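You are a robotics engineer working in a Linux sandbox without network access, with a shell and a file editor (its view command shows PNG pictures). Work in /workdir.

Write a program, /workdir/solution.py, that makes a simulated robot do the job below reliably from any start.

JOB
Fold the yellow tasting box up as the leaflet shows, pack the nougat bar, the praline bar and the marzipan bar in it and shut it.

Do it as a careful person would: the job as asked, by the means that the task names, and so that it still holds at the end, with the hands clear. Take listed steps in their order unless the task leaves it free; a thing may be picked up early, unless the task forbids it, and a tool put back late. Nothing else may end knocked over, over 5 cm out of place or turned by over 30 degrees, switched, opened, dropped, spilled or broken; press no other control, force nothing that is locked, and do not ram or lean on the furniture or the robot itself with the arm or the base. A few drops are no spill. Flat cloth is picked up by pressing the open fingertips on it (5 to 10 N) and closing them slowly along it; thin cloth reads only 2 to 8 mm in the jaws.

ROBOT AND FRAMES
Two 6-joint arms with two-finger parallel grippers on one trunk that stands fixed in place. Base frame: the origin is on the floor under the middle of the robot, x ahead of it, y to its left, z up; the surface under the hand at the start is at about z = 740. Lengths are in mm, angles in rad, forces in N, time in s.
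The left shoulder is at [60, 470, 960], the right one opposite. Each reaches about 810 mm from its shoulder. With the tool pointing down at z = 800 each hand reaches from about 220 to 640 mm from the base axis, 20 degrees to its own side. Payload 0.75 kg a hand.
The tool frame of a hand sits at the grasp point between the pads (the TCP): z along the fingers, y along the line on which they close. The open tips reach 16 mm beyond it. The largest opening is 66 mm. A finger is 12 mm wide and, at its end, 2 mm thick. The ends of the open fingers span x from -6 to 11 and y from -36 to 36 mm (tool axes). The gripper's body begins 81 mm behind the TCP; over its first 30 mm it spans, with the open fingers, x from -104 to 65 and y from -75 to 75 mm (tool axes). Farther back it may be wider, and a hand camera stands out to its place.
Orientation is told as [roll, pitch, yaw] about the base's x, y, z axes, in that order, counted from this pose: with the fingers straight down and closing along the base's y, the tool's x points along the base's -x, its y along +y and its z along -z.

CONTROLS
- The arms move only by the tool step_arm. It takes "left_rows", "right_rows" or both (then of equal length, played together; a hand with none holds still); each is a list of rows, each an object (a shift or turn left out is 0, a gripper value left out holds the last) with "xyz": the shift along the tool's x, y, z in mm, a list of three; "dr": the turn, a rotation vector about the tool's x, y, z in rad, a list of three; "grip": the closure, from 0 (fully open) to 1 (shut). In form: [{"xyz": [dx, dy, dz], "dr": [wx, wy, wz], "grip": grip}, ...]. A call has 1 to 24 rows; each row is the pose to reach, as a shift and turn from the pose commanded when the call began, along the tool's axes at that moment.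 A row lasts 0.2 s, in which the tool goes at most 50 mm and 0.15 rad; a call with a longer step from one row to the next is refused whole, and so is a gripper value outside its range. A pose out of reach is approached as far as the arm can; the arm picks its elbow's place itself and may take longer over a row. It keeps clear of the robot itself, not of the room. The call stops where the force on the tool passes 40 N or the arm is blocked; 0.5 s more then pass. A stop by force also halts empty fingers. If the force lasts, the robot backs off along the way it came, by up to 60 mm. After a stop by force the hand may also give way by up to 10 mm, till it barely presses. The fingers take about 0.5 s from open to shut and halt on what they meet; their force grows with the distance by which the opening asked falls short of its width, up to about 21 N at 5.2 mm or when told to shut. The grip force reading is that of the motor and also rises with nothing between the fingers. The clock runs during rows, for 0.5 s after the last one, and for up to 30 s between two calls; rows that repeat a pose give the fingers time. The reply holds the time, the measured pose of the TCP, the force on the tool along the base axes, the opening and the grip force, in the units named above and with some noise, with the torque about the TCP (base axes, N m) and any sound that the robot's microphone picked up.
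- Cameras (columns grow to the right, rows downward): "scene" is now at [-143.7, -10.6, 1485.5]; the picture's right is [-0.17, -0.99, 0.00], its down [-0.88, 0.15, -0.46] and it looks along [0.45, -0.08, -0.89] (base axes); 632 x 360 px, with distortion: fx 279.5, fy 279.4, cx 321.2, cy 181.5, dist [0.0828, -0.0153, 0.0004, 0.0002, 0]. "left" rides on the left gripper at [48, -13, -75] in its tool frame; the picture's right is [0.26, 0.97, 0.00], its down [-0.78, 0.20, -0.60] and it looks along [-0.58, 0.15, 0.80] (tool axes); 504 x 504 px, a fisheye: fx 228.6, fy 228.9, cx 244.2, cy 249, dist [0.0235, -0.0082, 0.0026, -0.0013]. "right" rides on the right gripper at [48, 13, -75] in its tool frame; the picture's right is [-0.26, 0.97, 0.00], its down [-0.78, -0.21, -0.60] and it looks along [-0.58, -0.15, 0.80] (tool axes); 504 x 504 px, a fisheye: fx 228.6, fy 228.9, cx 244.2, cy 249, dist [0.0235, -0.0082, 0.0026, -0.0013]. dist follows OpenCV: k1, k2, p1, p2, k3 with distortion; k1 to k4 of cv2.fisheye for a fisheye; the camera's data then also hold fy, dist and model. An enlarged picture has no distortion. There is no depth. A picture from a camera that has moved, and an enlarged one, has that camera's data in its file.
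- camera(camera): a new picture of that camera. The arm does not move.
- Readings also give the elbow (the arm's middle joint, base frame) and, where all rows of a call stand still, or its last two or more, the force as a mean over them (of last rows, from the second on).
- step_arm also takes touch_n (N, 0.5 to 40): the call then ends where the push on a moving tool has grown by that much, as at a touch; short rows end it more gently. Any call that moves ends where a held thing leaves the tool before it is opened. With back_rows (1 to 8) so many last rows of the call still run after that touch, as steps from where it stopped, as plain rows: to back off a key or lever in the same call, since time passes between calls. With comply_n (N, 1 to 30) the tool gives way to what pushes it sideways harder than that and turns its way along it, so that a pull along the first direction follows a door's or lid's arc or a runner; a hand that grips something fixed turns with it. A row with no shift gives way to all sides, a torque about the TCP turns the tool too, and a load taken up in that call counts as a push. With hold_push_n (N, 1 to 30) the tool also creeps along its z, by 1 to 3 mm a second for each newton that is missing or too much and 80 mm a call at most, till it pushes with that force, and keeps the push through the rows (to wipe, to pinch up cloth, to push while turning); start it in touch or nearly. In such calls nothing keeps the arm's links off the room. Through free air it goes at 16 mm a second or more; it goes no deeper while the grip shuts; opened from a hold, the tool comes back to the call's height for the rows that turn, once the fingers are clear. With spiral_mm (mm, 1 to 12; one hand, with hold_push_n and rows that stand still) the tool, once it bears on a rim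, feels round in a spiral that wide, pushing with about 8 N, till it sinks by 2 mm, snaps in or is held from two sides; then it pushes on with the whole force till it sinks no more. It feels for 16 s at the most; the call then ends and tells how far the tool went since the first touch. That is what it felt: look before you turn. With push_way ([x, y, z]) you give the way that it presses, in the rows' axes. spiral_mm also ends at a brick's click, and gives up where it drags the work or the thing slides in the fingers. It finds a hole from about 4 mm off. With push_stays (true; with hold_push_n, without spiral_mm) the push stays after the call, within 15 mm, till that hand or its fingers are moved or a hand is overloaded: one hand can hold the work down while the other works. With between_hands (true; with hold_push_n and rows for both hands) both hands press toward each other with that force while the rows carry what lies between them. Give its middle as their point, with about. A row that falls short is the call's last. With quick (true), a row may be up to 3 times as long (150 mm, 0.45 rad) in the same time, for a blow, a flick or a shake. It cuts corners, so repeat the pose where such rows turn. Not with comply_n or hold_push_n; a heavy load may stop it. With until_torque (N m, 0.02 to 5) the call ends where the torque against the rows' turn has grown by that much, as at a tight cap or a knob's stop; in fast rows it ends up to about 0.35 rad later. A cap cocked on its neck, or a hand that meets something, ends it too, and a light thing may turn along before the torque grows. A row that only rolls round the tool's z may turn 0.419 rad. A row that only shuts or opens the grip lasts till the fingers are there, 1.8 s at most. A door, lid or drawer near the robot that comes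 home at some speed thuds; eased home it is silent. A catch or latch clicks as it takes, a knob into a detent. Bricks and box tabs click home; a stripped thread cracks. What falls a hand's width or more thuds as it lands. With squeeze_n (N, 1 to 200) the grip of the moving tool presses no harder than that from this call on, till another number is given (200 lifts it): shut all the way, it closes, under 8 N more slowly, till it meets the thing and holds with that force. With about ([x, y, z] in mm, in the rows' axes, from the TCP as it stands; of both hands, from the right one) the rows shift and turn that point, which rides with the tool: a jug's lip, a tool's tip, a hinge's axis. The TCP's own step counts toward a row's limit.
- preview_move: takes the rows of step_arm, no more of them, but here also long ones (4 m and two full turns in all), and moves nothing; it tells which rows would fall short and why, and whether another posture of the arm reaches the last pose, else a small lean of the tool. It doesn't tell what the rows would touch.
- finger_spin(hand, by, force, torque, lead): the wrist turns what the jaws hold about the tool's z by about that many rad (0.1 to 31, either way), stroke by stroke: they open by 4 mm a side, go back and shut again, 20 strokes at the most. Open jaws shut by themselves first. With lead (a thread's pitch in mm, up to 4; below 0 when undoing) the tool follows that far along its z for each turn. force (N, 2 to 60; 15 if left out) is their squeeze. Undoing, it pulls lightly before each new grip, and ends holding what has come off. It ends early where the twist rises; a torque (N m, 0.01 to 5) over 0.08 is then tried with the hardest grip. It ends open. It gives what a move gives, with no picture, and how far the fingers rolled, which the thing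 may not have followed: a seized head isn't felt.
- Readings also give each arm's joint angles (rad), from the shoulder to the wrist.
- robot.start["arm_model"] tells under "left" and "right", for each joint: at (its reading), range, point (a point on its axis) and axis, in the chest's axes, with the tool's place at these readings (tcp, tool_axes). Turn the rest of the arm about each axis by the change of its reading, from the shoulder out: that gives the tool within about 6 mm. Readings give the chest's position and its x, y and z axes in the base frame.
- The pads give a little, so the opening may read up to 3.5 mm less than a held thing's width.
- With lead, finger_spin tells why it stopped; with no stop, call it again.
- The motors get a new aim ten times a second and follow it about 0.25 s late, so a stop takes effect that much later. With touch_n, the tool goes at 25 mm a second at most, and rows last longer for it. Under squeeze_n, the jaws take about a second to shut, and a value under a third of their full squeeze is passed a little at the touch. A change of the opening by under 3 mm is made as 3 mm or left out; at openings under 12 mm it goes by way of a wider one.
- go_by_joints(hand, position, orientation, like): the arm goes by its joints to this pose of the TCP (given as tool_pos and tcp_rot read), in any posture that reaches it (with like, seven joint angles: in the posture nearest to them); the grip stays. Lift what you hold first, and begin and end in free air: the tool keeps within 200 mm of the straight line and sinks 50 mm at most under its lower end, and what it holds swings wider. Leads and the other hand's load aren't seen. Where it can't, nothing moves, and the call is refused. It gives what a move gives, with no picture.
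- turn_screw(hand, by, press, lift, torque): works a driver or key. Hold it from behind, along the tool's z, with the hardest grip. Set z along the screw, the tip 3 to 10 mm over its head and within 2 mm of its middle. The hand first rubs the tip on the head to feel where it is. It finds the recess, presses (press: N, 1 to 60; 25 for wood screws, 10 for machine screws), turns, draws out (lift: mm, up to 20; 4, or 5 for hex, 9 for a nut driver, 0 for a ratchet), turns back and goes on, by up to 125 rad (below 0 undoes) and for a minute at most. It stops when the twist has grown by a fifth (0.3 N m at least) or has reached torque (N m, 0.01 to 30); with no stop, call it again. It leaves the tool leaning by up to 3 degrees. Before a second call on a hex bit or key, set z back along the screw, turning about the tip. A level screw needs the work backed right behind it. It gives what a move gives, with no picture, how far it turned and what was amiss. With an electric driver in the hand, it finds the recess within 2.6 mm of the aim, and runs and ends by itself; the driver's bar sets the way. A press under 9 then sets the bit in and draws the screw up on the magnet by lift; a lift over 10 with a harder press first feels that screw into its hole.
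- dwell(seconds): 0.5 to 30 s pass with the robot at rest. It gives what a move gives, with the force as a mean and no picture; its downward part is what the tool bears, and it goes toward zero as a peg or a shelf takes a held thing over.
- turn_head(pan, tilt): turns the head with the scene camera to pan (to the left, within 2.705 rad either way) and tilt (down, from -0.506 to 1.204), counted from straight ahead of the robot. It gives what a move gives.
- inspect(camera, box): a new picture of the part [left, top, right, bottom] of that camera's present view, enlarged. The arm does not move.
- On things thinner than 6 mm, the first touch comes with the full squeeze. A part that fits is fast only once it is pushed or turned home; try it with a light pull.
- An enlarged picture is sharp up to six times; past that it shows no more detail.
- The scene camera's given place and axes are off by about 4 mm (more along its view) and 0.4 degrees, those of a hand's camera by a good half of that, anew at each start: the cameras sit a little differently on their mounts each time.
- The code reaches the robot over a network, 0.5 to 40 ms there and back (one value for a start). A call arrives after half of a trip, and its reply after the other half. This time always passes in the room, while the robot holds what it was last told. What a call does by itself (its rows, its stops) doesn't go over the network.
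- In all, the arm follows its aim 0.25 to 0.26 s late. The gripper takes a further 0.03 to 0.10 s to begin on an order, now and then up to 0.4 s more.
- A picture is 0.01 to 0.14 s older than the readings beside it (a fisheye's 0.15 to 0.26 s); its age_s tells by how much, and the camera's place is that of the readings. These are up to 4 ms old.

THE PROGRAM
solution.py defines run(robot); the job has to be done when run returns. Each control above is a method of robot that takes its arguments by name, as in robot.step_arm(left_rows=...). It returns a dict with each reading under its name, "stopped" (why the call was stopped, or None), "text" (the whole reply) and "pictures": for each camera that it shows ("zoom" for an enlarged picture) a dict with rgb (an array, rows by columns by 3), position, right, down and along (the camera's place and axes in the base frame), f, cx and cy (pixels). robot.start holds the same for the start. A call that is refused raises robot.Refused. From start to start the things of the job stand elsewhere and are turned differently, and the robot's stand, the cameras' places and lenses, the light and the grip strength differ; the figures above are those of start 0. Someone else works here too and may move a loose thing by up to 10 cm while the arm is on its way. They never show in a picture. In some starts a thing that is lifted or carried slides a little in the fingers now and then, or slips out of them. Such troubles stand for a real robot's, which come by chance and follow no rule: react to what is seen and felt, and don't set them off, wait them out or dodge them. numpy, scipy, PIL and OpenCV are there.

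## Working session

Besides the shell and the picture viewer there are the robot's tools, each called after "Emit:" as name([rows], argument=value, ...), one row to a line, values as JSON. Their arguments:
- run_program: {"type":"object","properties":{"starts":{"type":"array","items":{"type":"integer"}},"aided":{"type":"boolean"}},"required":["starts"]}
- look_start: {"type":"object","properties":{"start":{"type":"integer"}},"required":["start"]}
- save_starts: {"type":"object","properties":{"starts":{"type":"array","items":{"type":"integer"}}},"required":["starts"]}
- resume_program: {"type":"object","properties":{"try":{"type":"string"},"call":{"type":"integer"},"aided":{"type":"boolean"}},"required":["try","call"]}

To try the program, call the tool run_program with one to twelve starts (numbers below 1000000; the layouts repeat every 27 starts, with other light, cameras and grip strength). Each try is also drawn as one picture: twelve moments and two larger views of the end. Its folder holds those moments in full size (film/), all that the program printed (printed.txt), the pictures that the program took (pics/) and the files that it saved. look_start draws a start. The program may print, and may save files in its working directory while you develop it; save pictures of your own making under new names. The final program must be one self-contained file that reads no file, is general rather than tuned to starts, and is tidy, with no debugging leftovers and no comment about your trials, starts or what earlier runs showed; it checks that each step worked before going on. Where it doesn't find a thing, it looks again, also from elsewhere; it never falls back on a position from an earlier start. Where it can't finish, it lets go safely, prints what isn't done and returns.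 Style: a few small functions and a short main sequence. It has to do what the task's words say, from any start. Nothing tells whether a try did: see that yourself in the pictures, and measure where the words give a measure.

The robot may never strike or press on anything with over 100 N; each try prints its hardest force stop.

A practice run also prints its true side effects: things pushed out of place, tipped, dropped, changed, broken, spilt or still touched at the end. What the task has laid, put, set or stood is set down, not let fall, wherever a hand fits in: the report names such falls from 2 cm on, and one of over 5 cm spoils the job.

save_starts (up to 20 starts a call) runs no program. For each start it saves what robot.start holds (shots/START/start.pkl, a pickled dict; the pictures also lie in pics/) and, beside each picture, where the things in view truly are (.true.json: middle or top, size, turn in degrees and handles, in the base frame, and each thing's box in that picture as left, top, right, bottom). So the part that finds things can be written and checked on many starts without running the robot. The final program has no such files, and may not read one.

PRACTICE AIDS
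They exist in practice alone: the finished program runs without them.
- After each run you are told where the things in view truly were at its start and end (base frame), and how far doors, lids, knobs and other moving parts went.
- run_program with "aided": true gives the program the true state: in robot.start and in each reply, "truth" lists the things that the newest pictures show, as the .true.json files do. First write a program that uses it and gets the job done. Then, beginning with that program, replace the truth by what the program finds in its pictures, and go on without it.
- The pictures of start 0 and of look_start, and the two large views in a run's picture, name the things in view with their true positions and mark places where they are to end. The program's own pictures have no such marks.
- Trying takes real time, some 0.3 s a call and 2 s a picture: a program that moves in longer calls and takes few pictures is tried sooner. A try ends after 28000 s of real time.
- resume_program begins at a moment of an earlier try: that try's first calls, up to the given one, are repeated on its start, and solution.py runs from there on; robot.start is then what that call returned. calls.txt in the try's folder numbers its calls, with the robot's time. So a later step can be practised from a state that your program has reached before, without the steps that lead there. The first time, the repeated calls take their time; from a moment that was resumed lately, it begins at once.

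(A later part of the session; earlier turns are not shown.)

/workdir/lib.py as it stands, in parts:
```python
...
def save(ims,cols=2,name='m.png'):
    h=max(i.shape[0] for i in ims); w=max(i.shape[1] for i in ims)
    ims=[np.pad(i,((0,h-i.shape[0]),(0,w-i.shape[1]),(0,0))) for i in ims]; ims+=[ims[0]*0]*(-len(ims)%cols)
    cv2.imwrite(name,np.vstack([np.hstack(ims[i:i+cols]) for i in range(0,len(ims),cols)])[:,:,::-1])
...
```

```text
truly, parts that move: yellow tasting box right side turns from 90 (shut) to 0 (open) degrees: 0 at the start, -0.1 to 138.5 on the way, 89.8 at the end; yellow tasting box left lid wing turns from 90 (shut) to 0 (open) degrees: 0 at the start, 0 to 164.9 on the way, 95.3 at the end; yellow tasting box right back ear turns from 90 (shut) to 0 (open) degrees: 0 at the start, -9.5 to 149.2 on the way, 89.4 at the end; yellow tasting box right front ear turns from 90 (shut) to 0 (open) degrees: 0 at the start, -9.5 to 149.2 on the way, 89.4 at the end; yellow tasting box left back ear turns from 90 (shut) to 0 (open) degrees: 0 at the start, -9.1 to 150.6 on the way, 89.3 at the end; yellow tasting box back wall turns from 90 (shut) to 0 (open) degrees: -0 at the start, -2.2 to 90.7 on the way, 86.3 at the end; yellow tasting box right lid wing turns from 90 (shut) to 0 (open) degrees: 0 at the start, 0 to 163.4 on the way, 94.6 at the end; yellow tasting box lid turns from 90 (shut) to 0 (open) degrees: -0 at the start, -3.9 to 96.8 on the way, 96.7 at the end
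The box is folded, packed and shut.

start 17: the program ran to its end; ended at 922 s after 552 calls; force stops 0; side effects: none; picture: runs/127_start17/film.png
truly, at the start (base frame, mm): yellow tasting box middle [453.0, -41.0, 741.0], turned 4.0 degrees; nougat bar middle [414.0, -289.0, 750.0], turned -110.0 degrees; yellow tasting box inside top [453.0, -39.0, 743.0], turned 4.0 degrees; praline bar middle [643.0, -255.0, 750.0], turned -171.0 degrees; marzipan bar middle [535.0, 297.0, 750.0], turned 169.0 degrees; yellow tasting box left lid wing middle [351.0, 110.0, 741.0], turned to 0.0 degrees (shut 90.0, open 0.0); yellow tasting box left back ear middle [348.0, 31.0, 741.0], turned to 0.0 degrees (shut 90.0, open 0.0); yellow tasting box lid middle [442.0, 114.0, 741.0], turned to -0.0 degrees (shut 90.0, open 0.0); yellow tasting box back wall middle [447.0, 40.0, 741.0], turned to -0.0 degrees (shut 90.0, open 0.0); yellow tasting box left side middle [354.0, -48.0, 741.0], turned to 0.0 degrees (shut 90.0, open 0.0); yellow tasting box lid flap middle [436.0, 185.0, 741.0], turned to 0.0 degrees (shut 90.0, open 0.0); yellow tasting box right lid wing middle [532.0, 124.0, 741.0], turned to 0.0 degrees (shut 90.0, open 0.0); yellow tasting box right back ear middle [547.0, 46.0, 741.0], turned to 0.0 degrees (shut 90.0, open 0.0); yellow tasting box left front ear middle [360.0, -129.0, 741.0], turned to 0.0 degrees (shut 90.0, open 0.0); yellow tasting box front wall middle [460.0, -121.0, 741.0], turned to -0.0 degrees (shut 90.0, open 0.0); yellow tasting box right side middle [553.0, -33.0, 741.0], turned to 0.0 degrees (shut 90.0, open 0.0)
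truly, at the end (base frame, mm): yellow tasting box middle [376.0, -50.0, 741.0], turned 2.0 degrees; nougat bar middle [424.0, -47.0, 753.0], turned 2.0 degrees; yellow tasting box inside top [375.0, -48.0, 743.0], turned 2.0 degrees; praline bar middle [380.0, -51.0, 753.0], turned 3.0 degrees; marzipan bar middle [328.0, -47.0, 753.0], turned -178.0 degrees; yellow tasting box wall top middle [378.0, -109.0, 779.0], turned to 88.5 degrees (shut 90.0, open 0.0); yellow tasting box front wall middle [378.0, -112.0, 760.0], turned to 89.1 degrees (shut 90.0, open 0.0); yellow tasting box inner wall middle [378.0, -105.0, 761.0], turned to 90.4 degrees (shut 90.0, open 0.0); yellow tasting box lid flap middle [378.0, -100.0, 758.0], turned to 82.1 degrees (shut 90.0, open 0.0); yellow tasting box left side middle [294.0, -54.0, 760.0], turned to 89.8 degrees (shut 90.0, open 0.0); yellow tasting box left lid wing middle [299.0, -48.0, 762.0], turned to 94.7 degrees (shut 90.0, open 0.0); yellow tasting box lid middle [375.0, -43.0, 775.0], turned to 96.9 degrees (shut 90.0, open 0.0); yellow tasting box right side middle [457.0, -47.0, 760.0], turned to 89.8 degrees (shut 90.0, open 0.0)
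truly, parts that move: yellow tasting box left lid wing turns from 90 (shut) to 0 (open) degrees: 0 at the start, -0.1 to 163.5 on the way, 94.7 at the end; yellow tasting box left back ear turns from 90 (shut) to 0 (open) degrees: 0 at the start, -16.5 to 151.2 on the way, 89.5 at the end; yellow tasting box lid turns from 90 (shut) to 0 (open) degrees: -0 at the start, -0.1 to 97 on the way, 96.9 at the end; yellow tasting box back wall turns from 90 (shut) to 0 (open) degrees: -0 at the start, -1.1 to 90.7 on the way, 86.4 at the end; yellow tasting box left side turns from 90 (shut) to 0 (open) degrees: 0 at the start, -0.1 to 141.6 on the way, 89.8 at the end; yellow tasting box lid flap turns from 90 (shut) to 0 (open) degrees: 0 at the start, 0 to 108.6 on the way, 82.1 at the end; yellow tasting box right lid wing turns from 90 (shut) to 0 (open) degrees: 0 at the start, 0 to 156.5 on the way, 91.2 at the end; yellow tasting box right back ear turns from 90 (shut) to 0 (open) degrees: 0 at the start, -7.9 to 148.7 on the way, 89.5 at the end
The box is folded, packed and shut.

start 18: the program ran to its end; ended at 1049 s after 641 calls; force stops 0; side effects: none; picture: runs/127_start18/film.png
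truly, at the start (base frame, mm): yellow tasting box middle [468.0, 20.0, 741.0], turned 62.0 degrees; nougat bar middle [415.0, -327.0, 750.0], turned 40.0 degrees; yellow tasting box inside top [467.0, 20.0, 743.0], turned 62.0 degrees; praline bar middle [664.0, -163.0, 750.0], turned 60.0 degrees; marzipan bar middle [431.0, 373.0, 750.0], turned -68.0 degrees; yellow tasting box lid middle [331.0, 93.0, 741.0], turned to -0.0 degrees (shut 90.0, open 0.0); yellow tasting box back wall middle [398.0, 58.0, 741.0], turned to -0.0 degrees (shut 90.0, open 0.0); yellow tasting box lid flap middle [269.0, 126.0, 741.0], turned to 0.0 degrees (shut 90.0, open 0.0); yellow tasting box right lid wing middle [372.0, 174.0, 741.0], turned to 0.0 degrees (shut 90.0, open 0.0); yellow tasting box left lid wing middle [287.0, 14.0, 741.0], turned to 0.0 degrees (shut 90.0, open 0.0); yellow tasting box right back ear middle [445.0, 145.0, 741.0], turned to 0.0 degrees (shut 90.0, open 0.0); yellow tasting box left back ear middle [351.0, -31.0, 741.0], turned to 0.0 degrees (shut 90.0, open 0.0); yellow tasting box left side middle [421.0, -69.0, 741.0], turned to 0.0 degrees (shut 90.0, open 0.0); yellow tasting box right side middle [516.0, 108.0, 741.0], turned to 0.0 degrees (shut 90.0, open 0.0); yellow tasting box left front ear middle [492.0, -107.0, 741.0], turned to 0.0 degrees (shut 90.0, open 0.0); yellow tasting box front wall middle [539.0, -18.0, 741.0], turned to -0.0 degrees (shut 90.0, open 0.0)
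truly, at the end (base frame, mm): yellow tasting box middle [382.0, -57.0, 741.0], turned 0.0 degrees; nougat bar middle [431.0, -59.0, 753.0], turned 180.0 degrees; yellow tasting box inside top [382.0, -55.0, 743.0], turned 0.0 degrees; praline bar middle [383.0, -57.0, 753.0], turned -179.0 degrees; marzipan bar middle [337.0, -56.0, 753.0], turned -1.0 degrees; yellow tasting box wall top middle [382.0, -116.0, 779.0], turned to 88.9 degrees (shut 90.0, open 0.0); yellow tasting box front wall middle [382.0, -119.0, 760.0], turned to 89.1 degrees (shut 90.0, open 0.0); yellow tasting box inner wall middle [382.0, -112.0, 760.0], turned to 90.0 degrees (shut 90.0, open 0.0); yellow tasting box lid flap middle [382.0, -107.0, 758.0], turned to 82.3 degrees (shut 90.0, open 0.0); yellow tasting box left side middle [300.0, -56.0, 760.0], turned to 89.8 degrees (shut 90.0, open 0.0); yellow tasting box left lid wing middle [306.0, -51.0, 762.0], turned to 94.7 degrees (shut 90.0, open 0.0); yellow tasting box lid middle [382.0, -50.0, 775.0], turned to 96.8 degrees (shut 90.0, open 0.0)
truly, parts that move: yellow tasting box lid turns from 90 (shut) to 0 (open) degrees: -0 at the start, -0.2 to 96.8 on the way, 96.8 at the end; yellow tasting box back wall turns from 90 (shut) to 0 (open) degrees: -0 at the start, -0.3 to 90.7 on the way, 86.3 at the end; yellow tasting box lid flap turns from 90 (shut) to 0 (open) degrees: 0 at the start, 0 to 104.6 on the way, 82.3 at the end; yellow tasting box right lid wing turns from 90 (shut) to 0 (open) degrees: 0 at the start, 0 to 160.8 on the way, 93.7 at the end; yellow tasting box left lid wing turns from 90 (shut) to 0 (open) degrees: 0 at the start, -0.1 to 162.1 on the way, 94.7 at the end; yellow tasting box right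 back ear turns from 90 (shut) to 0 (open) degrees: 0 at the start, -5.8 to 145.8 on the way, 89.4 at the end; yellow tasting box left back ear turns from 90 (shut) to 0 (open) degrees: 0 at the start, -16.9 to 145.6 on the way, 89.3 at the end; yellow tasting box left side turns from 90 (shut) to 0 (open) degrees: 0 at the start, -0.2 to 141.7 on the way, 89.8 at the end
put_in: the bar is not in the hand
put_in: the bar is not in the hand
The box is folded, packed and shut.

start 19: the program ran to its end; ended at 952 s after 590 calls; force stops 0; side effects: none; picture: runs/127_start19/film.png
truly, at the start (base frame, mm): yellow tasting box middle [440.0, 114.0, 741.0], turned -171.0 degrees; nougat bar middle [285.0, -242.0, 750.0], turned 50.0 degrees; yellow tasting box inside top [441.0, 112.0, 743.0], turned -171.0 degrees; praline bar middle [522.0, -252.0, 750.0], turned 144.0 degrees; marzipan bar middle [399.0, 384.0, 750.0], turned -11.0 degrees; yellow tasting box right lid wing middle [375.0, -56.0, 741.0], turned to 0.0 degrees (shut 90.0, open 0.0); yellow tasting box right back ear middle [354.0, 20.0, 741.0], turned to 0.0 degrees (shut 90.0, open 0.0); yellow tasting box right front ear middle [329.0, 179.0, 741.0], turned to -0.0 degrees (shut 90.0, open 0.0); yellow tasting box right side middle [341.0, 99.0, 741.0], turned to 0.0 degrees (shut 90.0, open 0.0); yellow tasting box lid flap middle [474.0, -109.0, 741.0], turned to 0.0 degrees (shut 90.0, open 0.0); yellow tasting box lid middle [464.0, -40.0, 741.0], turned to -0.0 degrees (shut 90.0, open 0.0); yellow tasting box front wall middle [428.0, 193.0, 741.0], turned to -0.0 degrees (shut 90.0, open 0.0); yellow tasting box wall top middle [425.0, 215.0, 741.0], turned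 to -0.0 degrees (shut 90.0, open 0.0); yellow tasting box back wall middle [452.0, 35.0, 741.0], turned to -0.0 degrees (shut 90.0, open 0.0); yellow tasting box inner wall middle [422.0, 236.0, 741.0], turned to 0.0 degrees (shut 90.0, open 0.0); yellow tasting box left lid wing middle [554.0, -28.0, 741.0], turned to 0.0 degrees (shut 90.0, open 0.0)
truly, at the end (base frame, mm): yellow tasting box middle [389.0, -49.0, 741.0], turned 2.0 degrees; nougat bar middle [392.0, -52.0, 753.0], turned -178.0 degrees; yellow tasting box inside top [389.0, -47.0, 743.0], turned 2.0 degrees; praline bar middle [435.0, -50.0, 753.0], turned -178.0 degrees; marzipan bar middle [343.0, -48.0, 753.0], turned 2.0 degrees; yellow tasting box wall top middle [391.0, -108.0, 779.0], turned to 87.6 degrees (shut 90.0, open 0.0); yellow tasting box front wall middle [391.0, -111.0, 760.0], turned to 89.2 degrees (shut 90.0, open 0.0); yellow tasting box inner wall middle [391.0, -104.0, 761.0], turned to 91.3 degrees (shut 90.0, open 0.0); yellow tasting box lid flap middle [391.0, -99.0, 758.0], turned to 82.5 degrees (shut 90.0, open 0.0); yellow tasting box left side middle [307.0, -53.0, 760.0], turned to 89.8 degrees (shut 90.0, open 0.0); yellow tasting box left lid wing middle [313.0, -47.0, 762.0], turned to 96.8 degrees (shut 90.0, open 0.0); yellow tasting box lid middle [388.0, -42.0, 776.0], turned to 96.6 degrees (shut 90.0, open 0.0)
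truly, parts that move: yellow tasting box right lid wing turns from 90 (shut) to 0 (open) degrees: 0 at the start, 0 to 155.2 on the way, 90 at the end; yellow tasting box right back ear turns from 90 (shut) to 0 (open) degrees: 0 at the start, -9.5 to 147.9 on the way, 89.2 at the end; yellow tasting box right front ear turns from 90 (shut) to 0 (open) degrees: -0 at the start, -9.5 to 147.9 on the way, 89.4 at the end; yellow tasting box right side turns from 90 (shut) to 0 (open) degrees: 0 at the start, -0.1 to 138.7 on the way, 89.8 at the end; yellow tasting box lid flap turns from 90 (shut) to 0 (open) degrees: 0 at the start, 0 to 117.1 on the way, 82.5 at the end; yellow tasting box lid turns from 90 (shut) to 0 (open) degrees: -0 at the start, -0.1 to 96.6 on the way, 96.6 at the end; yellow tasting box front wall turns from 90 (shut) to 0 (open) degrees: -0 at the start, -1 to 91.4 on the way, 89.2 at the end; yellow tasting box wall top turns from 90 (shut) to 0 (open) degrees: -0 at the start, -0 to 89.7 on the way, 87.6 at the end
put_in: the nougat bar has been moved
The box is folded, packed and shut.

start 20: the program ran to its end; ended at 985 s after 615 calls; force stops 0; side effects: none; picture: runs/127_start20/film.png
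truly, at the start (base frame, mm): yellow tasting box middle [469.0, 60.0, 741.0], turned 177.0 degrees; nougat bar middle [425.0, -371.0, 750.0], turned 54.0 degrees; yellow tasting box inside top [469.0, 59.0, 743.0], turned 177.0 degrees; praline bar middle [516.0, -267.0, 750.0], turned -98.0 degrees; marzipan bar middle [438.0, 329.0, 750.0], turned 48.0 degrees; yellow tasting box lid flap middle [456.0, -165.0, 741.0], turned to 0.0 degrees (shut 90.0, open 0.0); yellow tasting box right front ear middle [375.0, 147.0, 741.0], turned to -0.0 degrees (shut 90.0, open 0.0); yellow tasting box right lid wing middle [370.0, -92.0, 741.0], turned to 0.0 degrees (shut 90.0, open 0.0); yellow tasting box lid middle [460.0, -95.0, 741.0], turned to -0.0 degrees (shut 90.0, open 0.0); yellow tasting box right side middle [369.0, 66.0, 741.0], turned to 0.0 degrees (shut 90.0, open 0.0); yellow tasting box left lid wing middle [550.0, -103.0, 741.0], turned to 0.0 degrees (shut 90.0, open 0.0); yellow tasting box front wall middle [474.0, 140.0, 741.0], turned to -0.0 degrees (shut 90.0, open 0.0); yellow tasting box right back ear middle [365.0, -13.0, 741.0], turned to 0.0 degrees (shut 90.0, open 0.0); yellow tasting box wall top middle [476.0, 162.0, 741.0], turned to -0.0 degrees (shut 90.0, open 0.0); yellow tasting box inner wall middle [477.0, 184.0, 741.0], turned to 0.0 degrees (shut 90.0, open 0.0); yellow tasting box back wall middle [465.0, -20.0, 741.0], turned to -0.0 degrees (shut 90.0, open 0.0)
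truly, at the end (base frame, mm): yellow tasting box middle [392.0, -60.0, 741.0], turned 2.0 degrees; nougat bar middle [440.0, -57.0, 753.0], turned -178.0 degrees; yellow tasting box inside top [392.0, -58.0, 743.0], turned 2.0 degrees; praline bar middle [395.0, -60.0, 753.0], turned 2.0 degrees; marzipan bar middle [346.0, -61.0, 753.0], turned -178.0 degrees; yellow tasting box wall top middle [394.0, -119.0, 779.0], turned to 88.7 degrees (shut 90.0, open 0.0); yellow tasting box front wall middle [394.0, -122.0, 760.0], turned to 89.2 degrees (shut 90.0, open 0.0); yellow tasting box inner wall middle [394.0, -115.0, 760.0], turned to 90.2 degrees (shut 90.0, open 0.0); yellow tasting box lid flap middle [394.0, -110.0, 759.0], turned to 82.6 degrees (shut 90.0, open 0.0); yellow tasting box left side middle [311.0, -63.0, 760.0], turned to 89.8 degrees (shut 90.0, open 0.0); yellow tasting box left lid wing middle [316.0, -57.0, 762.0], turned to 92.1 degrees (shut 90.0, open 0.0); yellow tasting box lid middle [392.0, -53.0, 776.0], turned to 96.5 degrees (shut 90.0, open 0.0)
truly, parts that move: yellow tasting box lid flap turns from 90 (shut) to 0 (open) degrees: 0 at the start, 0 to 112 on the way, 82.6 at the end; yellow tasting box right front ear turns from 90 (shut) to 0 (open) degrees: -0 at the start, -17.1 to 151.3 on the way, 89.4 at the end; yellow tasting box right lid wing turns from 90 (shut) to 0 (open) degrees: 0 at the start, 0 to 162.9 on the way, 94.4 at the end; yellow tasting box lid turns from 90 (shut) to 0 (open) degrees: -0 at the start, -0.1 to 96.6 on the way, 96.5 at the end; yellow tasting box right side turns from 90 (shut) to 0 (open) degrees: 0 at the start, 0 to 141.8 on the way, 89.8 at the end; yellow tasting box left lid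 wing turns from 90 (shut) to 0 (open) degrees: 0 at the start, 0 to 159.8 on the way, 92.1 at the end; yellow tasting box front wall turns from 90 (shut) to 0 (open) degrees: -0 at the start, -0.1 to 91.1 on the way, 89.2 at the end; yellow tasting box right back ear turns from 90 (shut) to 0 (open) degrees: 0 at the start, -17.1 to 145.3 on the way, 89.2 at the end
put_in: the bar is not in the hand
The box is folded, packed and shut.

start 21: the program ran to its end; ended at 992 s after 603 calls; force stops 0; side effects: none; picture: runs/127_start21/film.png
truly, at the start (base frame, mm): yellow tasting box middle [473.0, 90.0, 741.0], turned 156.0 degrees; nougat bar middle [474.0, -366.0, 750.0], turned 104.0 degrees; yellow tasting box inside top [472.0, 88.0, 743.0], turned 156.0 degrees; praline bar middle [418.0, -246.0, 750.0], turned -52.0 degrees; marzipan bar middle [421.0, 281.0, 750.0], turned 78.0 degrees; yellow tasting box right side middle [382.0, 131.0, 741.0], turned to 0.0 degrees (shut 90.0, open 0.0); yellow tasting box right back ear middle [349.0, 58.0, 741.0], turned to 0.0 degrees (shut 90.0, open 0.0); yellow tasting box right front ear middle [415.0, 205.0, 741.0], turned to -0.0 degrees (shut 90.0, open 0.0); yellow tasting box right lid wing middle [326.0, -17.0, 741.0], turned to 0.0 degrees (shut 90.0, open 0.0); yellow tasting box back wall middle [440.0, 17.0, 741.0], turned to -0.0 degrees (shut 90.0, open 0.0); yellow tasting box front wall middle [506.0, 163.0, 741.0], turned to -0.0 degrees (shut 90.0, open 0.0); yellow tasting box lid middle [409.0, -52.0, 741.0], turned to -0.0 degrees (shut 90.0, open 0.0); yellow tasting box wall top middle [515.0, 183.0, 741.0], turned to -0.0 degrees (shut 90.0, open 0.0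); yellow tasting box lid flap middle [380.0, -116.0, 741.0], turned to 0.0 degrees (shut 90.0, open 0.0); yellow tasting box inner wall middle [524.0, 203.0, 741.0], turned to 0.0 degrees (shut 90.0, open 0.0); yellow tasting box left side middle [564.0, 49.0, 741.0], turned to 0.0 degrees (shut 90.0, open 0.0)
truly, at the end (base frame, mm): yellow tasting box middle [378.0, -64.0, 741.0], turned 2.0 degrees; nougat bar middle [424.0, -63.0, 753.0], turned -178.0 degrees; yellow tasting box inside top [378.0, -63.0, 743.0], turned 2.0 degrees; praline bar middle [380.0, -66.0, 753.0], turned 2.0 degrees; marzipan bar middle [333.0, -63.0, 753.0], turned -178.0 degrees; yellow tasting box wall top middle [381.0, -123.0, 779.0], turned to 89.3 degrees (shut 90.0, open 0.0); yellow tasting box front wall middle [381.0, -126.0, 760.0], turned to 89.1 degrees (shut 90.0, open 0.0); yellow tasting box inner wall middle [381.0, -119.0, 760.0], turned to 89.6 degrees (shut 90.0, open 0.0); yellow tasting box lid flap middle [381.0, -114.0, 758.0], turned to 82.2 degrees (shut 90.0, open 0.0); yellow tasting box left side middle [297.0, -68.0, 760.0], turned to 89.8 degrees (shut 90.0, open 0.0); yellow tasting box left lid wing middle [303.0, -62.0, 762.0], turned to 95.3 degrees (shut 90.0, open 0.0); yellow tasting box lid middle [378.0, -57.0, 775.0], turned to 96.9 degrees (shut 90.0, open 0.0); yellow tasting box right side middle [460.0, -61.0, 760.0], turned to 89.8 degrees (shut 90.0, open 0.0); yellow tasting box right lid wing middle [455.0, -55.0, 762.0], turned to 92.1 degrees (shut 90.0, open 0.0)
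truly, parts that move: yellow tasting box right side turns from 90 (shut) to 0 (open) degrees: 0 at the start, -0.1 to 136.1 on the way, 89.8 at the end; yellow tasting box right back ear turns from 90 (shut) to 0 (open) degrees: 0 at the start, -3.8 to 149.4 on the way, 89.6 at the end; yellow tasting box right front ear turns from 90 (shut) to 0 (open) degrees: -0 at the start, -3.8 to 147.1 on the way, 89.4 at the end; yellow tasting box right lid wing turns from 90 (shut) to 0 (open) degrees: 0 at the start, 0 to 159.9 on the way, 92.1 at the end; yellow tasting box back wall turns from 90 (shut) to 0 (open) degrees: -0 at the start, -0.2 to 91 on the way, 86.4 at the end; yellow tasting box front wall turns from 90 (shut) to 0 (open) degrees: -0 at the start, -0.1 to 90.8 on the way, 89.1 at the end; yellow tasting box lid turns from 90 (shut) to 0 (open) degrees: -0 at the start, -0.1 to 96.9 on the way, 96.9 at the end; yellow tasting box wall top turns from 90 (shut) to 0 (open) degrees: -0 at the start, -0 to 91.2 on the way, 89.3 at the end
The box is folded, packed and shut.

start 22: the program ran to its end; ended at 965 s after 584 calls; force stops 0; side effects: none; picture: runs/127_start22/film.png
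truly, at the start (base frame, mm): yellow tasting box middle [456.0, 50.0, 741.0], turned -30.0 degrees; nougat bar middle [300.0, -272.0, 750.0], turned -112.0 degrees; yellow tasting box inside top [457.0, 52.0, 743.0], turned -30.0 degrees; praline bar middle [481.0, -244.0, 750.0], turned 51.0 degrees; marzipan bar middle [311.0, 320.0, 750.0], turned -60.0 degrees; yellow tasting box left side middle [369.0, 100.0, 741.0], turned to 0.0 degrees (shut 90.0, open 0.0); yellow tasting box inner wall middle [395.0, -57.0, 741.0], turned to 0.0 degrees (shut 90.0, open 0.0); yellow tasting box left back ear middle [409.0, 169.0, 741.0], turned to 0.0 degrees (shut 90.0, open 0.0); yellow tasting box wall top middle [406.0, -39.0, 741.0], turned to -0.0 degrees (shut 90.0, open 0.0); yellow tasting box left front ear middle [329.0, 29.0, 741.0], turned to 0.0 degrees (shut 90.0, open 0.0); yellow tasting box front wall middle [417.0, -20.0, 741.0], turned to -0.0 degrees (shut 90.0, open 0.0); yellow tasting box left lid wing middle [456.0, 232.0, 741.0], turned to 0.0 degrees (shut 90.0, open 0.0); yellow tasting box right front ear middle [503.0, -70.0, 741.0], turned to -0.0 degrees (shut 90.0, open 0.0); yellow tasting box back wall middle [496.0, 120.0, 741.0], turned to -0.0 degrees (shut 90.0, open 0.0); yellow tasting box lid middle [533.0, 185.0, 741.0], turned to -0.0 degrees (shut 90.0, open 0.0); yellow tasting box right side middle [543.0, 0.0, 741.0], turned to 0.0 degrees (shut 90.0, open 0.0)
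truly, at the end (base frame, mm): yellow tasting box middle [373.0, -55.0, 741.0], turned 1.0 degrees; nougat bar middle [379.0, -56.0, 753.0], turned 0.0 degrees; yellow tasting box inside top [373.0, -54.0, 743.0], turned 1.0 degrees; praline bar middle [420.0, -53.0, 753.0], turned -179.0 degrees; marzipan bar middle [329.0, -53.0, 753.0], turned 0.0 degrees; yellow tasting box wall top middle [374.0, -114.0, 779.0], turned to 88.6 degrees (shut 90.0, open 0.0); yellow tasting box front wall middle [374.0, -117.0, 760.0], turned to 89.2 degrees (shut 90.0, open 0.0); yellow tasting box inner wall middle [374.0, -110.0, 760.0], turned to 90.3 degrees (shut 90.0, open 0.0); yellow tasting box lid flap middle [374.0, -105.0, 760.0], turned to 82.9 degrees (shut 90.0, open 0.0); yellow tasting box left side middle [291.0, -57.0, 760.0], turned to 89.8 degrees (shut 90.0, open 0.0); yellow tasting box left lid wing middle [297.0, -51.0, 763.0], turned to 95.6 degrees (shut 90.0, open 0.0); yellow tasting box lid middle [373.0, -48.0, 776.0], turned to 96.1 degrees (shut 90.0, open 0.0)
truly, parts that move: yellow tasting box left side turns from 90 (shut) to 0 (open) degrees: 0 at the start, 0 to 140.1 on the way, 89.8 at the end; yellow tasting box inner wall turns from 90 (shut) to 0 (open) degrees: 0 at the start, 0 to 125 on the way, 90.3 at the end; yellow tasting box left back ear turns from 90 (shut) to 0 (open) degrees: 0 at the start, -13 to 149 on the way, 89.2 at the end; yellow tasting box wall top turns from 90 (shut) to 0 (open) degrees: -0 at the start, -0 to 90.7 on the way, 88.6 at the end; yellow tasting box left front ear turns from 90 (shut) to 0 (open) degrees: 0 at the start, -13 to 146.9 on the way, 89.4 at the end; yellow tasting box front wall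 turns from 90 (shut) to 0 (open) degrees: -0 at the start, -0.1 to 91.7 on the way, 89.2 at the end; yellow tasting box left lid wing turns from 90 (shut) to 0 (open) degrees: 0 at the start, -0.1 to 164.3 on the way, 95.6 at the end; yellow tasting box right front ear turns from 90 (shut) to 0 (open) degrees: -0 at the start, -13 to 147.5 on the way, 89.4 at the end
The box is folded, packed and shut.

start 23: the program ran to its end; ended at 1030 s after 646 calls; force stops 0; side effects: none; picture: runs/127_start23/film.png
truly, at the start (base frame, mm): yellow tasting box middle [411.0, 22.0, 741.0], turned 16.0 degrees; nougat bar middle [504.0, -293.0, 750.0], turned 106.0 degrees; yellow tasting box inside top [411.0, 23.0, 743.0], turned 16.0 degrees; praline bar middle [360.0, -222.0, 750.0], turned -19.0 degrees; marzipan bar middle [444.0, 306.0, 750.0], turned -5.0 degrees; yellow tasting box left back ear middle [293.0, 70.0, 741.0], turned to 0.0 degrees (shut 90.0, open 0.0); yellow tasting box left lid wing middle [280.0, 148.0, 741.0], turned to 0.0 degrees (shut 90.0, open 0.0); yellow tasting box left front ear middle [337.0, -84.0, 741.0], turned to 0.0 degrees (shut 90.0, open 0.0); yellow tasting box left side middle [315.0, -6.0, 741.0], turned to 0.0 degrees (shut 90.0, open 0.0); yellow tasting box back wall middle [389.0, 99.0, 741.0], turned to -0.0 degrees (shut 90.0, open 0.0); yellow tasting box lid middle [368.0, 171.0, 741.0], turned to -0.0 degrees (shut 90.0, open 0.0); yellow tasting box inner wall middle [445.0, -97.0, 741.0], turned to 0.0 degrees (shut 90.0, open 0.0); yellow tasting box wall top middle [439.0, -77.0, 741.0], turned to -0.0 degrees (shut 90.0, open 0.0); yellow tasting box front wall middle [433.0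, -56.0, 741.0], turned to -0.0 degrees (shut 90.0, open 0.0); yellow tasting box lid flap middle [348.0, 239.0, 741.0], turned to 0.0 degrees (shut 90.0, open 0.0); yellow tasting box right back ear middle [485.0, 126.0, 741.0], turned to 0.0 degrees (shut 90.0, open 0.0)
truly, at the end (base frame, mm): yellow tasting box middle [379.0, -47.0, 741.0], turned 2.0 degrees; nougat bar middle [388.0, -47.0, 753.0], turned 180.0 degrees; yellow tasting box inside top [379.0, -45.0, 743.0], turned 2.0 degrees; praline bar middle [426.0, -44.0, 753.0], turned 2.0 degrees; marzipan bar middle [335.0, -47.0, 753.0], turned 1.0 degrees; yellow tasting box wall top middle [381.0, -105.0, 779.0], turned to 86.6 degrees (shut 90.0, open 0.0); yellow tasting box front wall middle [381.0, -108.0, 760.0], turned to 89.2 degrees (shut 90.0, open 0.0); yellow tasting box inner wall middle [381.0, -101.0, 761.0], turned to 92.3 degrees (shut 90.0, open 0.0); yellow tasting box lid flap middle [381.0, -97.0, 760.0], turned to 83.2 degrees (shut 90.0, open 0.0); yellow tasting box left side middle [297.0, -50.0, 760.0], turned to 89.8 degrees (shut 90.0, open 0.0); yellow tasting box left lid wing middle [303.0, -44.0, 763.0], turned to 96.2 degrees (shut 90.0, open 0.0); yellow tasting box lid middle [378.0, -39.0, 776.0], turned to 95.9 degrees (shut 90.0, open 0.0)
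truly, parts that move: yellow tasting box left back ear turns from 90 (shut) to 0 (open) degrees: 0 at the start, -15.6 to 150.5 on the way, 89.2 at the end; yellow tasting box left lid wing turns from 90 (shut) to 0 (open) degrees: 0 at the start, -0.1 to 165.6 on the way, 96.2 at the end; yellow tasting box left front ear turns from 90 (shut) to 0 (open) degrees: 0 at the start, -15.6 to 149.8 on the way, 89.4 at the end; yellow tasting box left side turns from 90 (shut) to 0 (open) degrees: 0 at the start, -0.1 to 141 on the way, 89.8 at the end; yellow tasting box back wall turns from 90 (shut) to 0 (open) degrees: -0 at the start, -0.4 to 90.7 on the way, 86.2 at the end; yellow tasting box lid turns from 90 (shut) to 0 (open) degrees: -0 at the start, -0.2 to 95.9 on the way, 95.9 at the end; yellow tasting box inner wall turns from 90 (shut) to 0 (open) degrees: 0 at the start, 0 to 126.2 on the way, 92.3 at the end; yellow tasting box wall top turns from 90 (shut) to 0 (open) degrees: -0 at the start, -0 to 88.7 on the way, 86.6 at the end
put_in: the marzipan bar has been moved
The box is folded, packed and shut.

start 24: the program ran to its end; ended at 1007 s after 600 calls; force stops 0; side effects: none; picture: runs/127_start24/film.png
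truly, at the start (base frame, mm): yellow tasting box middle [483.0, 82.0, 741.0], turned -175.0 degrees; nougat bar middle [303.0, -224.0, 750.0], turned 4.0 degrees; yellow tasting box inside top [483.0, 81.0, 743.0], turned -175.0 degrees; praline bar middle [567.0, -297.0, 750.0], turned -125.0 degrees; marzipan bar middle [441.0, 308.0, 750.0], turned 134.0 degrees; yellow tasting box right lid wing middle [406.0, -82.0, 741.0], turned to 0.0 degrees (shut 90.0, open 0.0); yellow tasting box right back ear middle [390.0, -5.0, 741.0], turned to 0.0 degrees (shut 90.0, open 0.0); yellow tasting box lid flap middle [501.0, -143.0, 741.0], turned to 0.0 degrees (shut 90.0, open 0.0); yellow tasting box lid middle [496.0, -72.0, 741.0], turned to -0.0 degrees (shut 90.0, open 0.0); yellow tasting box right front ear middle [377.0, 155.0, 741.0], turned to -0.0 degrees (shut 90.0, open 0.0); yellow tasting box right side middle [383.0, 74.0, 741.0], turned to 0.0 degrees (shut 90.0, open 0.0); yellow tasting box back wall middle [489.0, 2.0, 741.0], turned to -0.0 degrees (shut 90.0, open 0.0); yellow tasting box front wall middle [476.0, 162.0, 741.0], turned to -0.0 degrees (shut 90.0, open 0.0); yellow tasting box wall top middle [474.0, 184.0, 741.0], turned to -0.0 degrees (shut 90.0, open 0.0); yellow tasting box left lid wing middle [586.0, -67.0, 741.0], turned to 0.0 degrees (shut 90.0, open 0.0); yellow tasting box inner wall middle [473.0, 206.0, 741.0], turned to 0.0 degrees (shut 90.0, open 0.0)
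truly, at the end (base frame, mm): yellow tasting box middle [384.0, -52.0, 741.0], turned 1.0 degrees; nougat bar middle [430.0, -50.0, 753.0], turned 2.0 degrees; yellow tasting box inside top [384.0, -50.0, 743.0], turned 1.0 degrees; praline bar middle [385.0, -53.0, 753.0], turned 1.0 degrees; marzipan bar middle [340.0, -52.0, 753.0], turned -180.0 degrees; yellow tasting box wall top middle [385.0, -111.0, 779.0], turned to 81.6 degrees (shut 90.0, open 0.0); yellow tasting box front wall middle [385.0, -114.0, 760.0], turned to 89.2 degrees (shut 90.0, open 0.0); yellow tasting box inner wall middle [385.0, -107.0, 761.0], turned to 97.2 degrees (shut 90.0, open 0.0); yellow tasting box lid flap middle [385.0, -102.0, 758.0], turned to 82.3 degrees (shut 90.0, open 0.0); yellow tasting box left side middle [303.0, -53.0, 760.0], turned to 89.9 degrees (shut 90.0, open 0.0); yellow tasting box left lid wing middle [308.0, -47.0, 762.0], turned to 94.0 degrees (shut 90.0, open 0.0); yellow tasting box lid middle [384.0, -45.0, 775.0], turned to 96.9 degrees (shut 90.0, open 0.0)
truly, parts that move: yellow tasting box right lid wing turns from 90 (shut) to 0 (open) degrees: 0 at the start, 0 to 166.3 on the way, 96.4 at the end; yellow tasting box right back ear turns from 90 (shut) to 0 (open) degrees: 0 at the start, -2 to 148.9 on the way, 89.9 at the end; yellow tasting box lid flap turns from 90 (shut) to 0 (open) degrees: 0 at the start, 0 to 113.6 on the way, 82.3 at the end; yellow tasting box lid turns from 90 (shut) to 0 (open) degrees: -0 at the start, -0.2 to 96.9 on the way, 96.9 at the end; yellow tasting box right front ear turns from 90 (shut) to 0 (open) degrees: -0 at the start, -2.1 to 148.2 on the way, 89.5 at the end; yellow tasting box right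 side turns from 90 (shut) to 0 (open) degrees: 0 at the start, -0.1 to 135.3 on the way, 89.9 at the end; yellow tasting box back wall turns from 90 (shut) to 0 (open) degrees: -0 at the start, -0.2 to 90.7 on the way, 86.4 at the end; yellow tasting box front wall turns from 90 (shut) to 0 (open) degrees: -0 at the start, -0.1 to 92.4 on the way, 89.2 at the end
The box is folded, packed and shut.

start 25: the program ran to its end; ended at 976 s after 596 calls; force stops 0; side effects: none; picture: runs/127_start25/film.png
truly, at the start (base frame, mm): yellow tasting box middle [438.0, 0.0, 741.0], turned -27.0 degrees; nougat bar middle [378.0, -237.0, 750.0], turned 170.0 degrees; yellow tasting box inside top [439.0, 1.0, 743.0], turned -27.0 degrees; praline bar middle [348.0, -465.0, 750.0], turned -97.0 degrees; marzipan bar middle [312.0, 281.0, 750.0], turned -69.0 degrees; yellow tasting box left side middle [349.0, 45.0, 741.0], turned to 0.0 degrees (shut 90.0, open 0.0); yellow tasting box left back ear middle [385.0, 116.0, 741.0], turned to 0.0 degrees (shut 90.0, open 0.0); yellow tasting box left front ear middle [312.0, -27.0, 741.0], turned to 0.0 degrees (shut 90.0, open 0.0); yellow tasting box left lid wing middle [429.0, 181.0, 741.0], turned to 0.0 degrees (shut 90.0, open 0.0); yellow tasting box back wall middle [475.0, 71.0, 741.0], turned to -0.0 degrees (shut 90.0, open 0.0); yellow tasting box front wall middle [402.0, -72.0, 741.0], turned to -0.0 degrees (shut 90.0, open 0.0); yellow tasting box lid middle [509.0, 138.0, 741.0], turned to -0.0 degrees (shut 90.0, open 0.0); yellow tasting box wall top middle [392.0, -91.0, 741.0], turned to -0.0 degrees (shut 90.0, open 0.0); yellow tasting box inner wall middle [382.0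, -110.0, 741.0], turned to 0.0 degrees (shut 90.0, open 0.0); yellow tasting box right side middle [527.0, -46.0, 741.0], turned to 0.0 degrees (shut 90.0, open 0.0); yellow tasting box lid flap middle [541.0, 201.0, 741.0], turned to 0.0 degrees (shut 90.0, open 0.0)
truly, at the end (base frame, mm): yellow tasting box middle [391.0, -55.0, 741.0], turned 1.0 degrees; nougat bar middle [395.0, -50.0, 753.0], turned -178.0 degrees; yellow tasting box inside top [391.0, -53.0, 743.0], turned 1.0 degrees; praline bar middle [437.0, -50.0, 753.0], turned 1.0 degrees; marzipan bar middle [346.0, -56.0, 753.0], turned 1.0 degrees; yellow tasting box wall top middle [393.0, -113.0, 779.0], turned to 80.9 degrees (shut 90.0, open 0.0); yellow tasting box front wall middle [393.0, -116.0, 760.0], turned to 89.2 degrees (shut 90.0, open 0.0); yellow tasting box inner wall middle [393.0, -109.0, 761.0], turned to 97.8 degrees (shut 90.0, open 0.0); yellow tasting box lid flap middle [393.0, -105.0, 759.0], turned to 82.9 degrees (shut 90.0, open 0.0); yellow tasting box left side middle [310.0, -57.0, 760.0], turned to 89.6 degrees (shut 90.0, open 0.0); yellow tasting box left lid wing middle [315.0, -51.0, 762.0], turned to 91.2 degrees (shut 90.0, open 0.0); yellow tasting box lid middle [391.0, -47.0, 776.0], turned to 96.3 degrees (shut 90.0, open 0.0); yellow tasting box right side middle [473.0, -53.0, 760.0], turned to 89.6 degrees (shut 90.0, open 0.0)
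truly, parts that move: yellow tasting box left side turns from 90 (shut) to 0 (open) degrees: 0 at the start, -0.1 to 138 on the way, 89.6 at the end; yellow tasting box left back ear turns from 90 (shut) to 0 (open) degrees: 0 at the start, -8 to 151.1 on the way, 89.9 at the end; yellow tasting box left front ear turns from 90 (shut) to 0 (open) degrees: 0 at the start, -8 to 152 on the way, 89.5 at the end; yellow tasting box left lid wing turns from 90 (shut) to 0 (open) degrees: 0 at the start, 0 to 156.3 on the way, 91.2 at the end; yellow tasting box back wall turns from 90 (shut) to 0 (open) degrees: -0 at the start, -0.6 to 90.7 on the way, 86.3 at the end; yellow tasting box front wall turns from 90 (shut) to 0 (open) degrees: -0 at the start, -0.1 to 90.8 on the way, 89.2 at the end; yellow tasting box lid turns from 90 (shut) to 0 (open) degrees: -0 at the start, -0.2 to 96.3 on the way, 96.3 at the end; yellow tasting box wall top turns from 90 (shut) to 0 (open) degrees: -0 at the start, -0 to 84.9 on the way, 80.9 at the end
The box is folded, packed and shut.
```

```bash
cd /workdir && ls runs/127_start18 runs/127_start18/film; ls runs/127_start18/pics | wc -l; cat runs/127_start18/printed.txt; head -5 runs/127_start18/calls.txt; for s in 14 18 20; do echo == $s; grep -n -i -E "left the tool|thud|stopp|slip" runs/127_start$s/calls.txt | cut -c1-220 | head; done; cat mont.py
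```

```text
runs/127_start18:
calls.txt
film
film.png
pics
printed.txt
solution.py

runs/127_start18/film:
00_0s.png
01_33s.png
02_72s.png
03_108s.png
04_166s.png
05_244s.png
06_344s.png
07_473s.png
08_654s.png
09_768s.png
10_897s.png
11_1049s.png
264
put_in: the bar is not in the hand
put_in: the bar is not in the hand
The box is folded, packed and shut.
1 1.0 s step_arm
2 3.1 s step_arm
3 3.9 s go_by_joints
4 4.6 s go_by_joints
5 7.0 s step_arm
== 14
== 18
== 20
import sys,glob
from PIL import Image, ImageDraw
def mont(fs,out='m.png',cols=3,scale=1.0):
    ims=[Image.open(f).convert('RGB') for f in fs]
    ims=[i.resize((int(i.width*scale),int(i.height*scale)),Image.LANCZOS) for i in ims]
    rows=[ims[i:i+cols] for i in range(0,len(ims),cols)]
    W=Image.new('RGB',(max(sum(i.width for i in r) for r in rows),sum(max(i.height for i in r) for r in rows)))
    y=0;k=0
    for r in rows:
        x=0
        for i in r:
            W.paste(i,(x,y)); ImageDraw.Draw(W).text((x+3,y+3),fs[k].split('/')[-1][:-4],fill=(0,255,255)); x+=i.width;k+=1
        y+=max(i.height for i in r)
    W.save(out)
if __name__=='__main__':
    import os; os.path.exists('m.png') and os.remove('m.png')
    mont(sys.argv[3:],cols=int(sys.argv[1]),scale=float(sys.argv[2]))
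```

View /workdir/runs/127_start18/film.png

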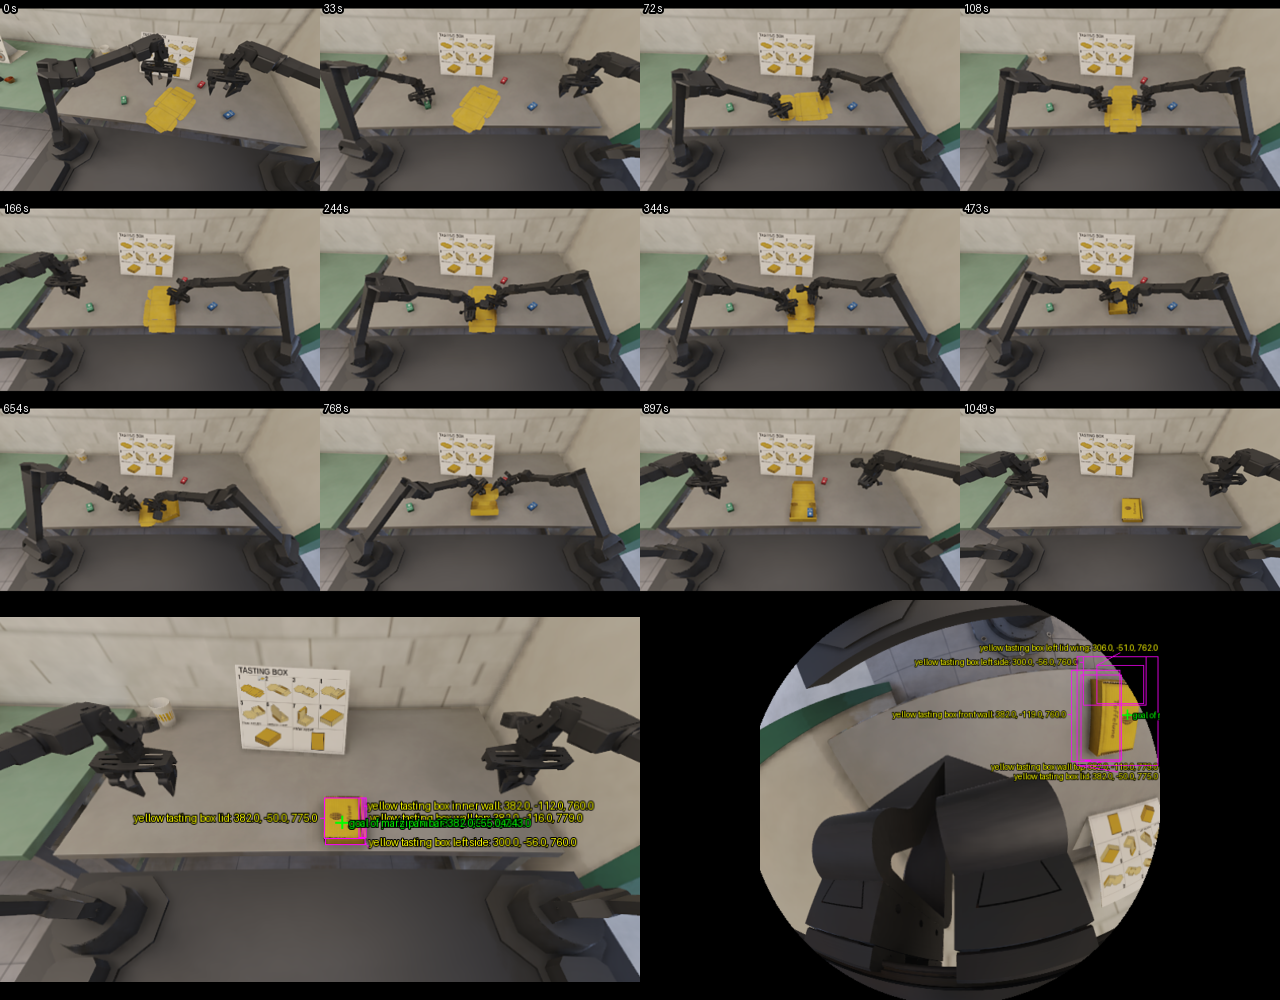

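```bash
cd /workdir && python3 - <<'EOF'
import glob,numpy as np
from PIL import Image, ImageDraw
W=Image.new('RGB',(4*300,3*300))
for k,s in enumerate(range(14,26)):
    f=sorted(glob.glob(f'runs/127_start{s}/pics/*zoom*.png'))[-1]
    im=Image.open(f).convert('RGB'); a=np.array(im).astype(float)
    m=np.log((a[...,:2].min(2)+12)/(a[...,2]+12))>0.7
    ys,xs=np.nonzero(m); cx,cy=np.median(xs),np.median(ys); h=im.width*0.22
    c=im.crop((cx-h,cy-h,cx+h,cy+h)).resize((300,300),Image.LANCZOS)
    W.paste(c,(k%4*300,k//4*300)); ImageDraw.Draw(W).text((k%4*300+4,k//4*300+4),str(s),fill=(0,255,255))
W.save('ends127.png')
EOF
for s in 14 18 20; do echo == $s; ls runs/127_start$s/pics/*.png | xargs -n1 basename | sed 's/.png//' | tail -62 | tr '\n' ' '; echo; done
```

```text
== 14
375_zoom 378_right 388_zoom 391_right 395_left 409_zoom 413_right 422_zoom 426_right 432_left 448_zoom 449_zoom 450_zoom 454_right 463_zoom 466_right 475_left 495_zoom 496_zoom 497_zoom 501_left 508_right 530_zoom 531_zoom 532_zoom 533_zoom 536_right 540_zoom 543_right 545_right 552_right 566_zoom 567_zoom 568_zoom 569_zoom 573_right 575_right 594_zoom 595_zoom 596_zoom 597_zoom 600_right 602_right 609_right 625_zoom 626_zoom 627_zoom 628_zoom 631_left 633_left 640_left 653_zoom 654_zoom 655_zoom 656_zoom 659_right 671_zoom 674_right 679_left 688_right 690_right 704_zoom 
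== 18
398_zoom 402_right 407_left 424_zoom 426_right 430_zoom 433_right 443_zoom 446_right 454_left 476_zoom 477_zoom 478_zoom 481_left 490_right 510_zoom 511_zoom 512_zoom 513_zoom 514_zoom 515_zoom 519_right 521_right 528_right 539_zoom 540_zoom 541_zoom 542_zoom 545_right 547_right 553_right 568_zoom 569_zoom 570_zoom 571_zoom 575_right 577_right 596_zoom 597_zoom 598_zoom 599_zoom 602_right 604_right 610_right 624_zoom 625_zoom 626_zoom 627_zoom 630_left 632_left 640_left 651_zoom 652_zoom 653_zoom 654_zoom 656_right 665_zoom 669_right 674_left 682_right 684_right 696_zoom 
== 20
350_right 358_zoom 361_right 365_left 379_zoom 383_right 390_zoom 394_right 403_left 419_zoom 421_right 426_zoom 429_right 439_zoom 443_right 451_left 473_zoom 474_zoom 475_zoom 478_left 486_right 508_zoom 509_zoom 510_zoom 511_zoom 512_zoom 513_zoom 516_right 518_right 525_right 537_zoom 538_zoom 539_zoom 540_zoom 543_right 545_right 552_right 563_zoom 564_zoom 565_zoom 566_zoom 569_right 571_right 578_right 590_zoom 591_zoom 592_zoom 593_zoom 596_left 598_left 607_left 622_zoom 623_zoom 624_zoom 625_zoom 627_right 636_zoom 639_right 645_left 653_right 655_right 669_zoom 
```

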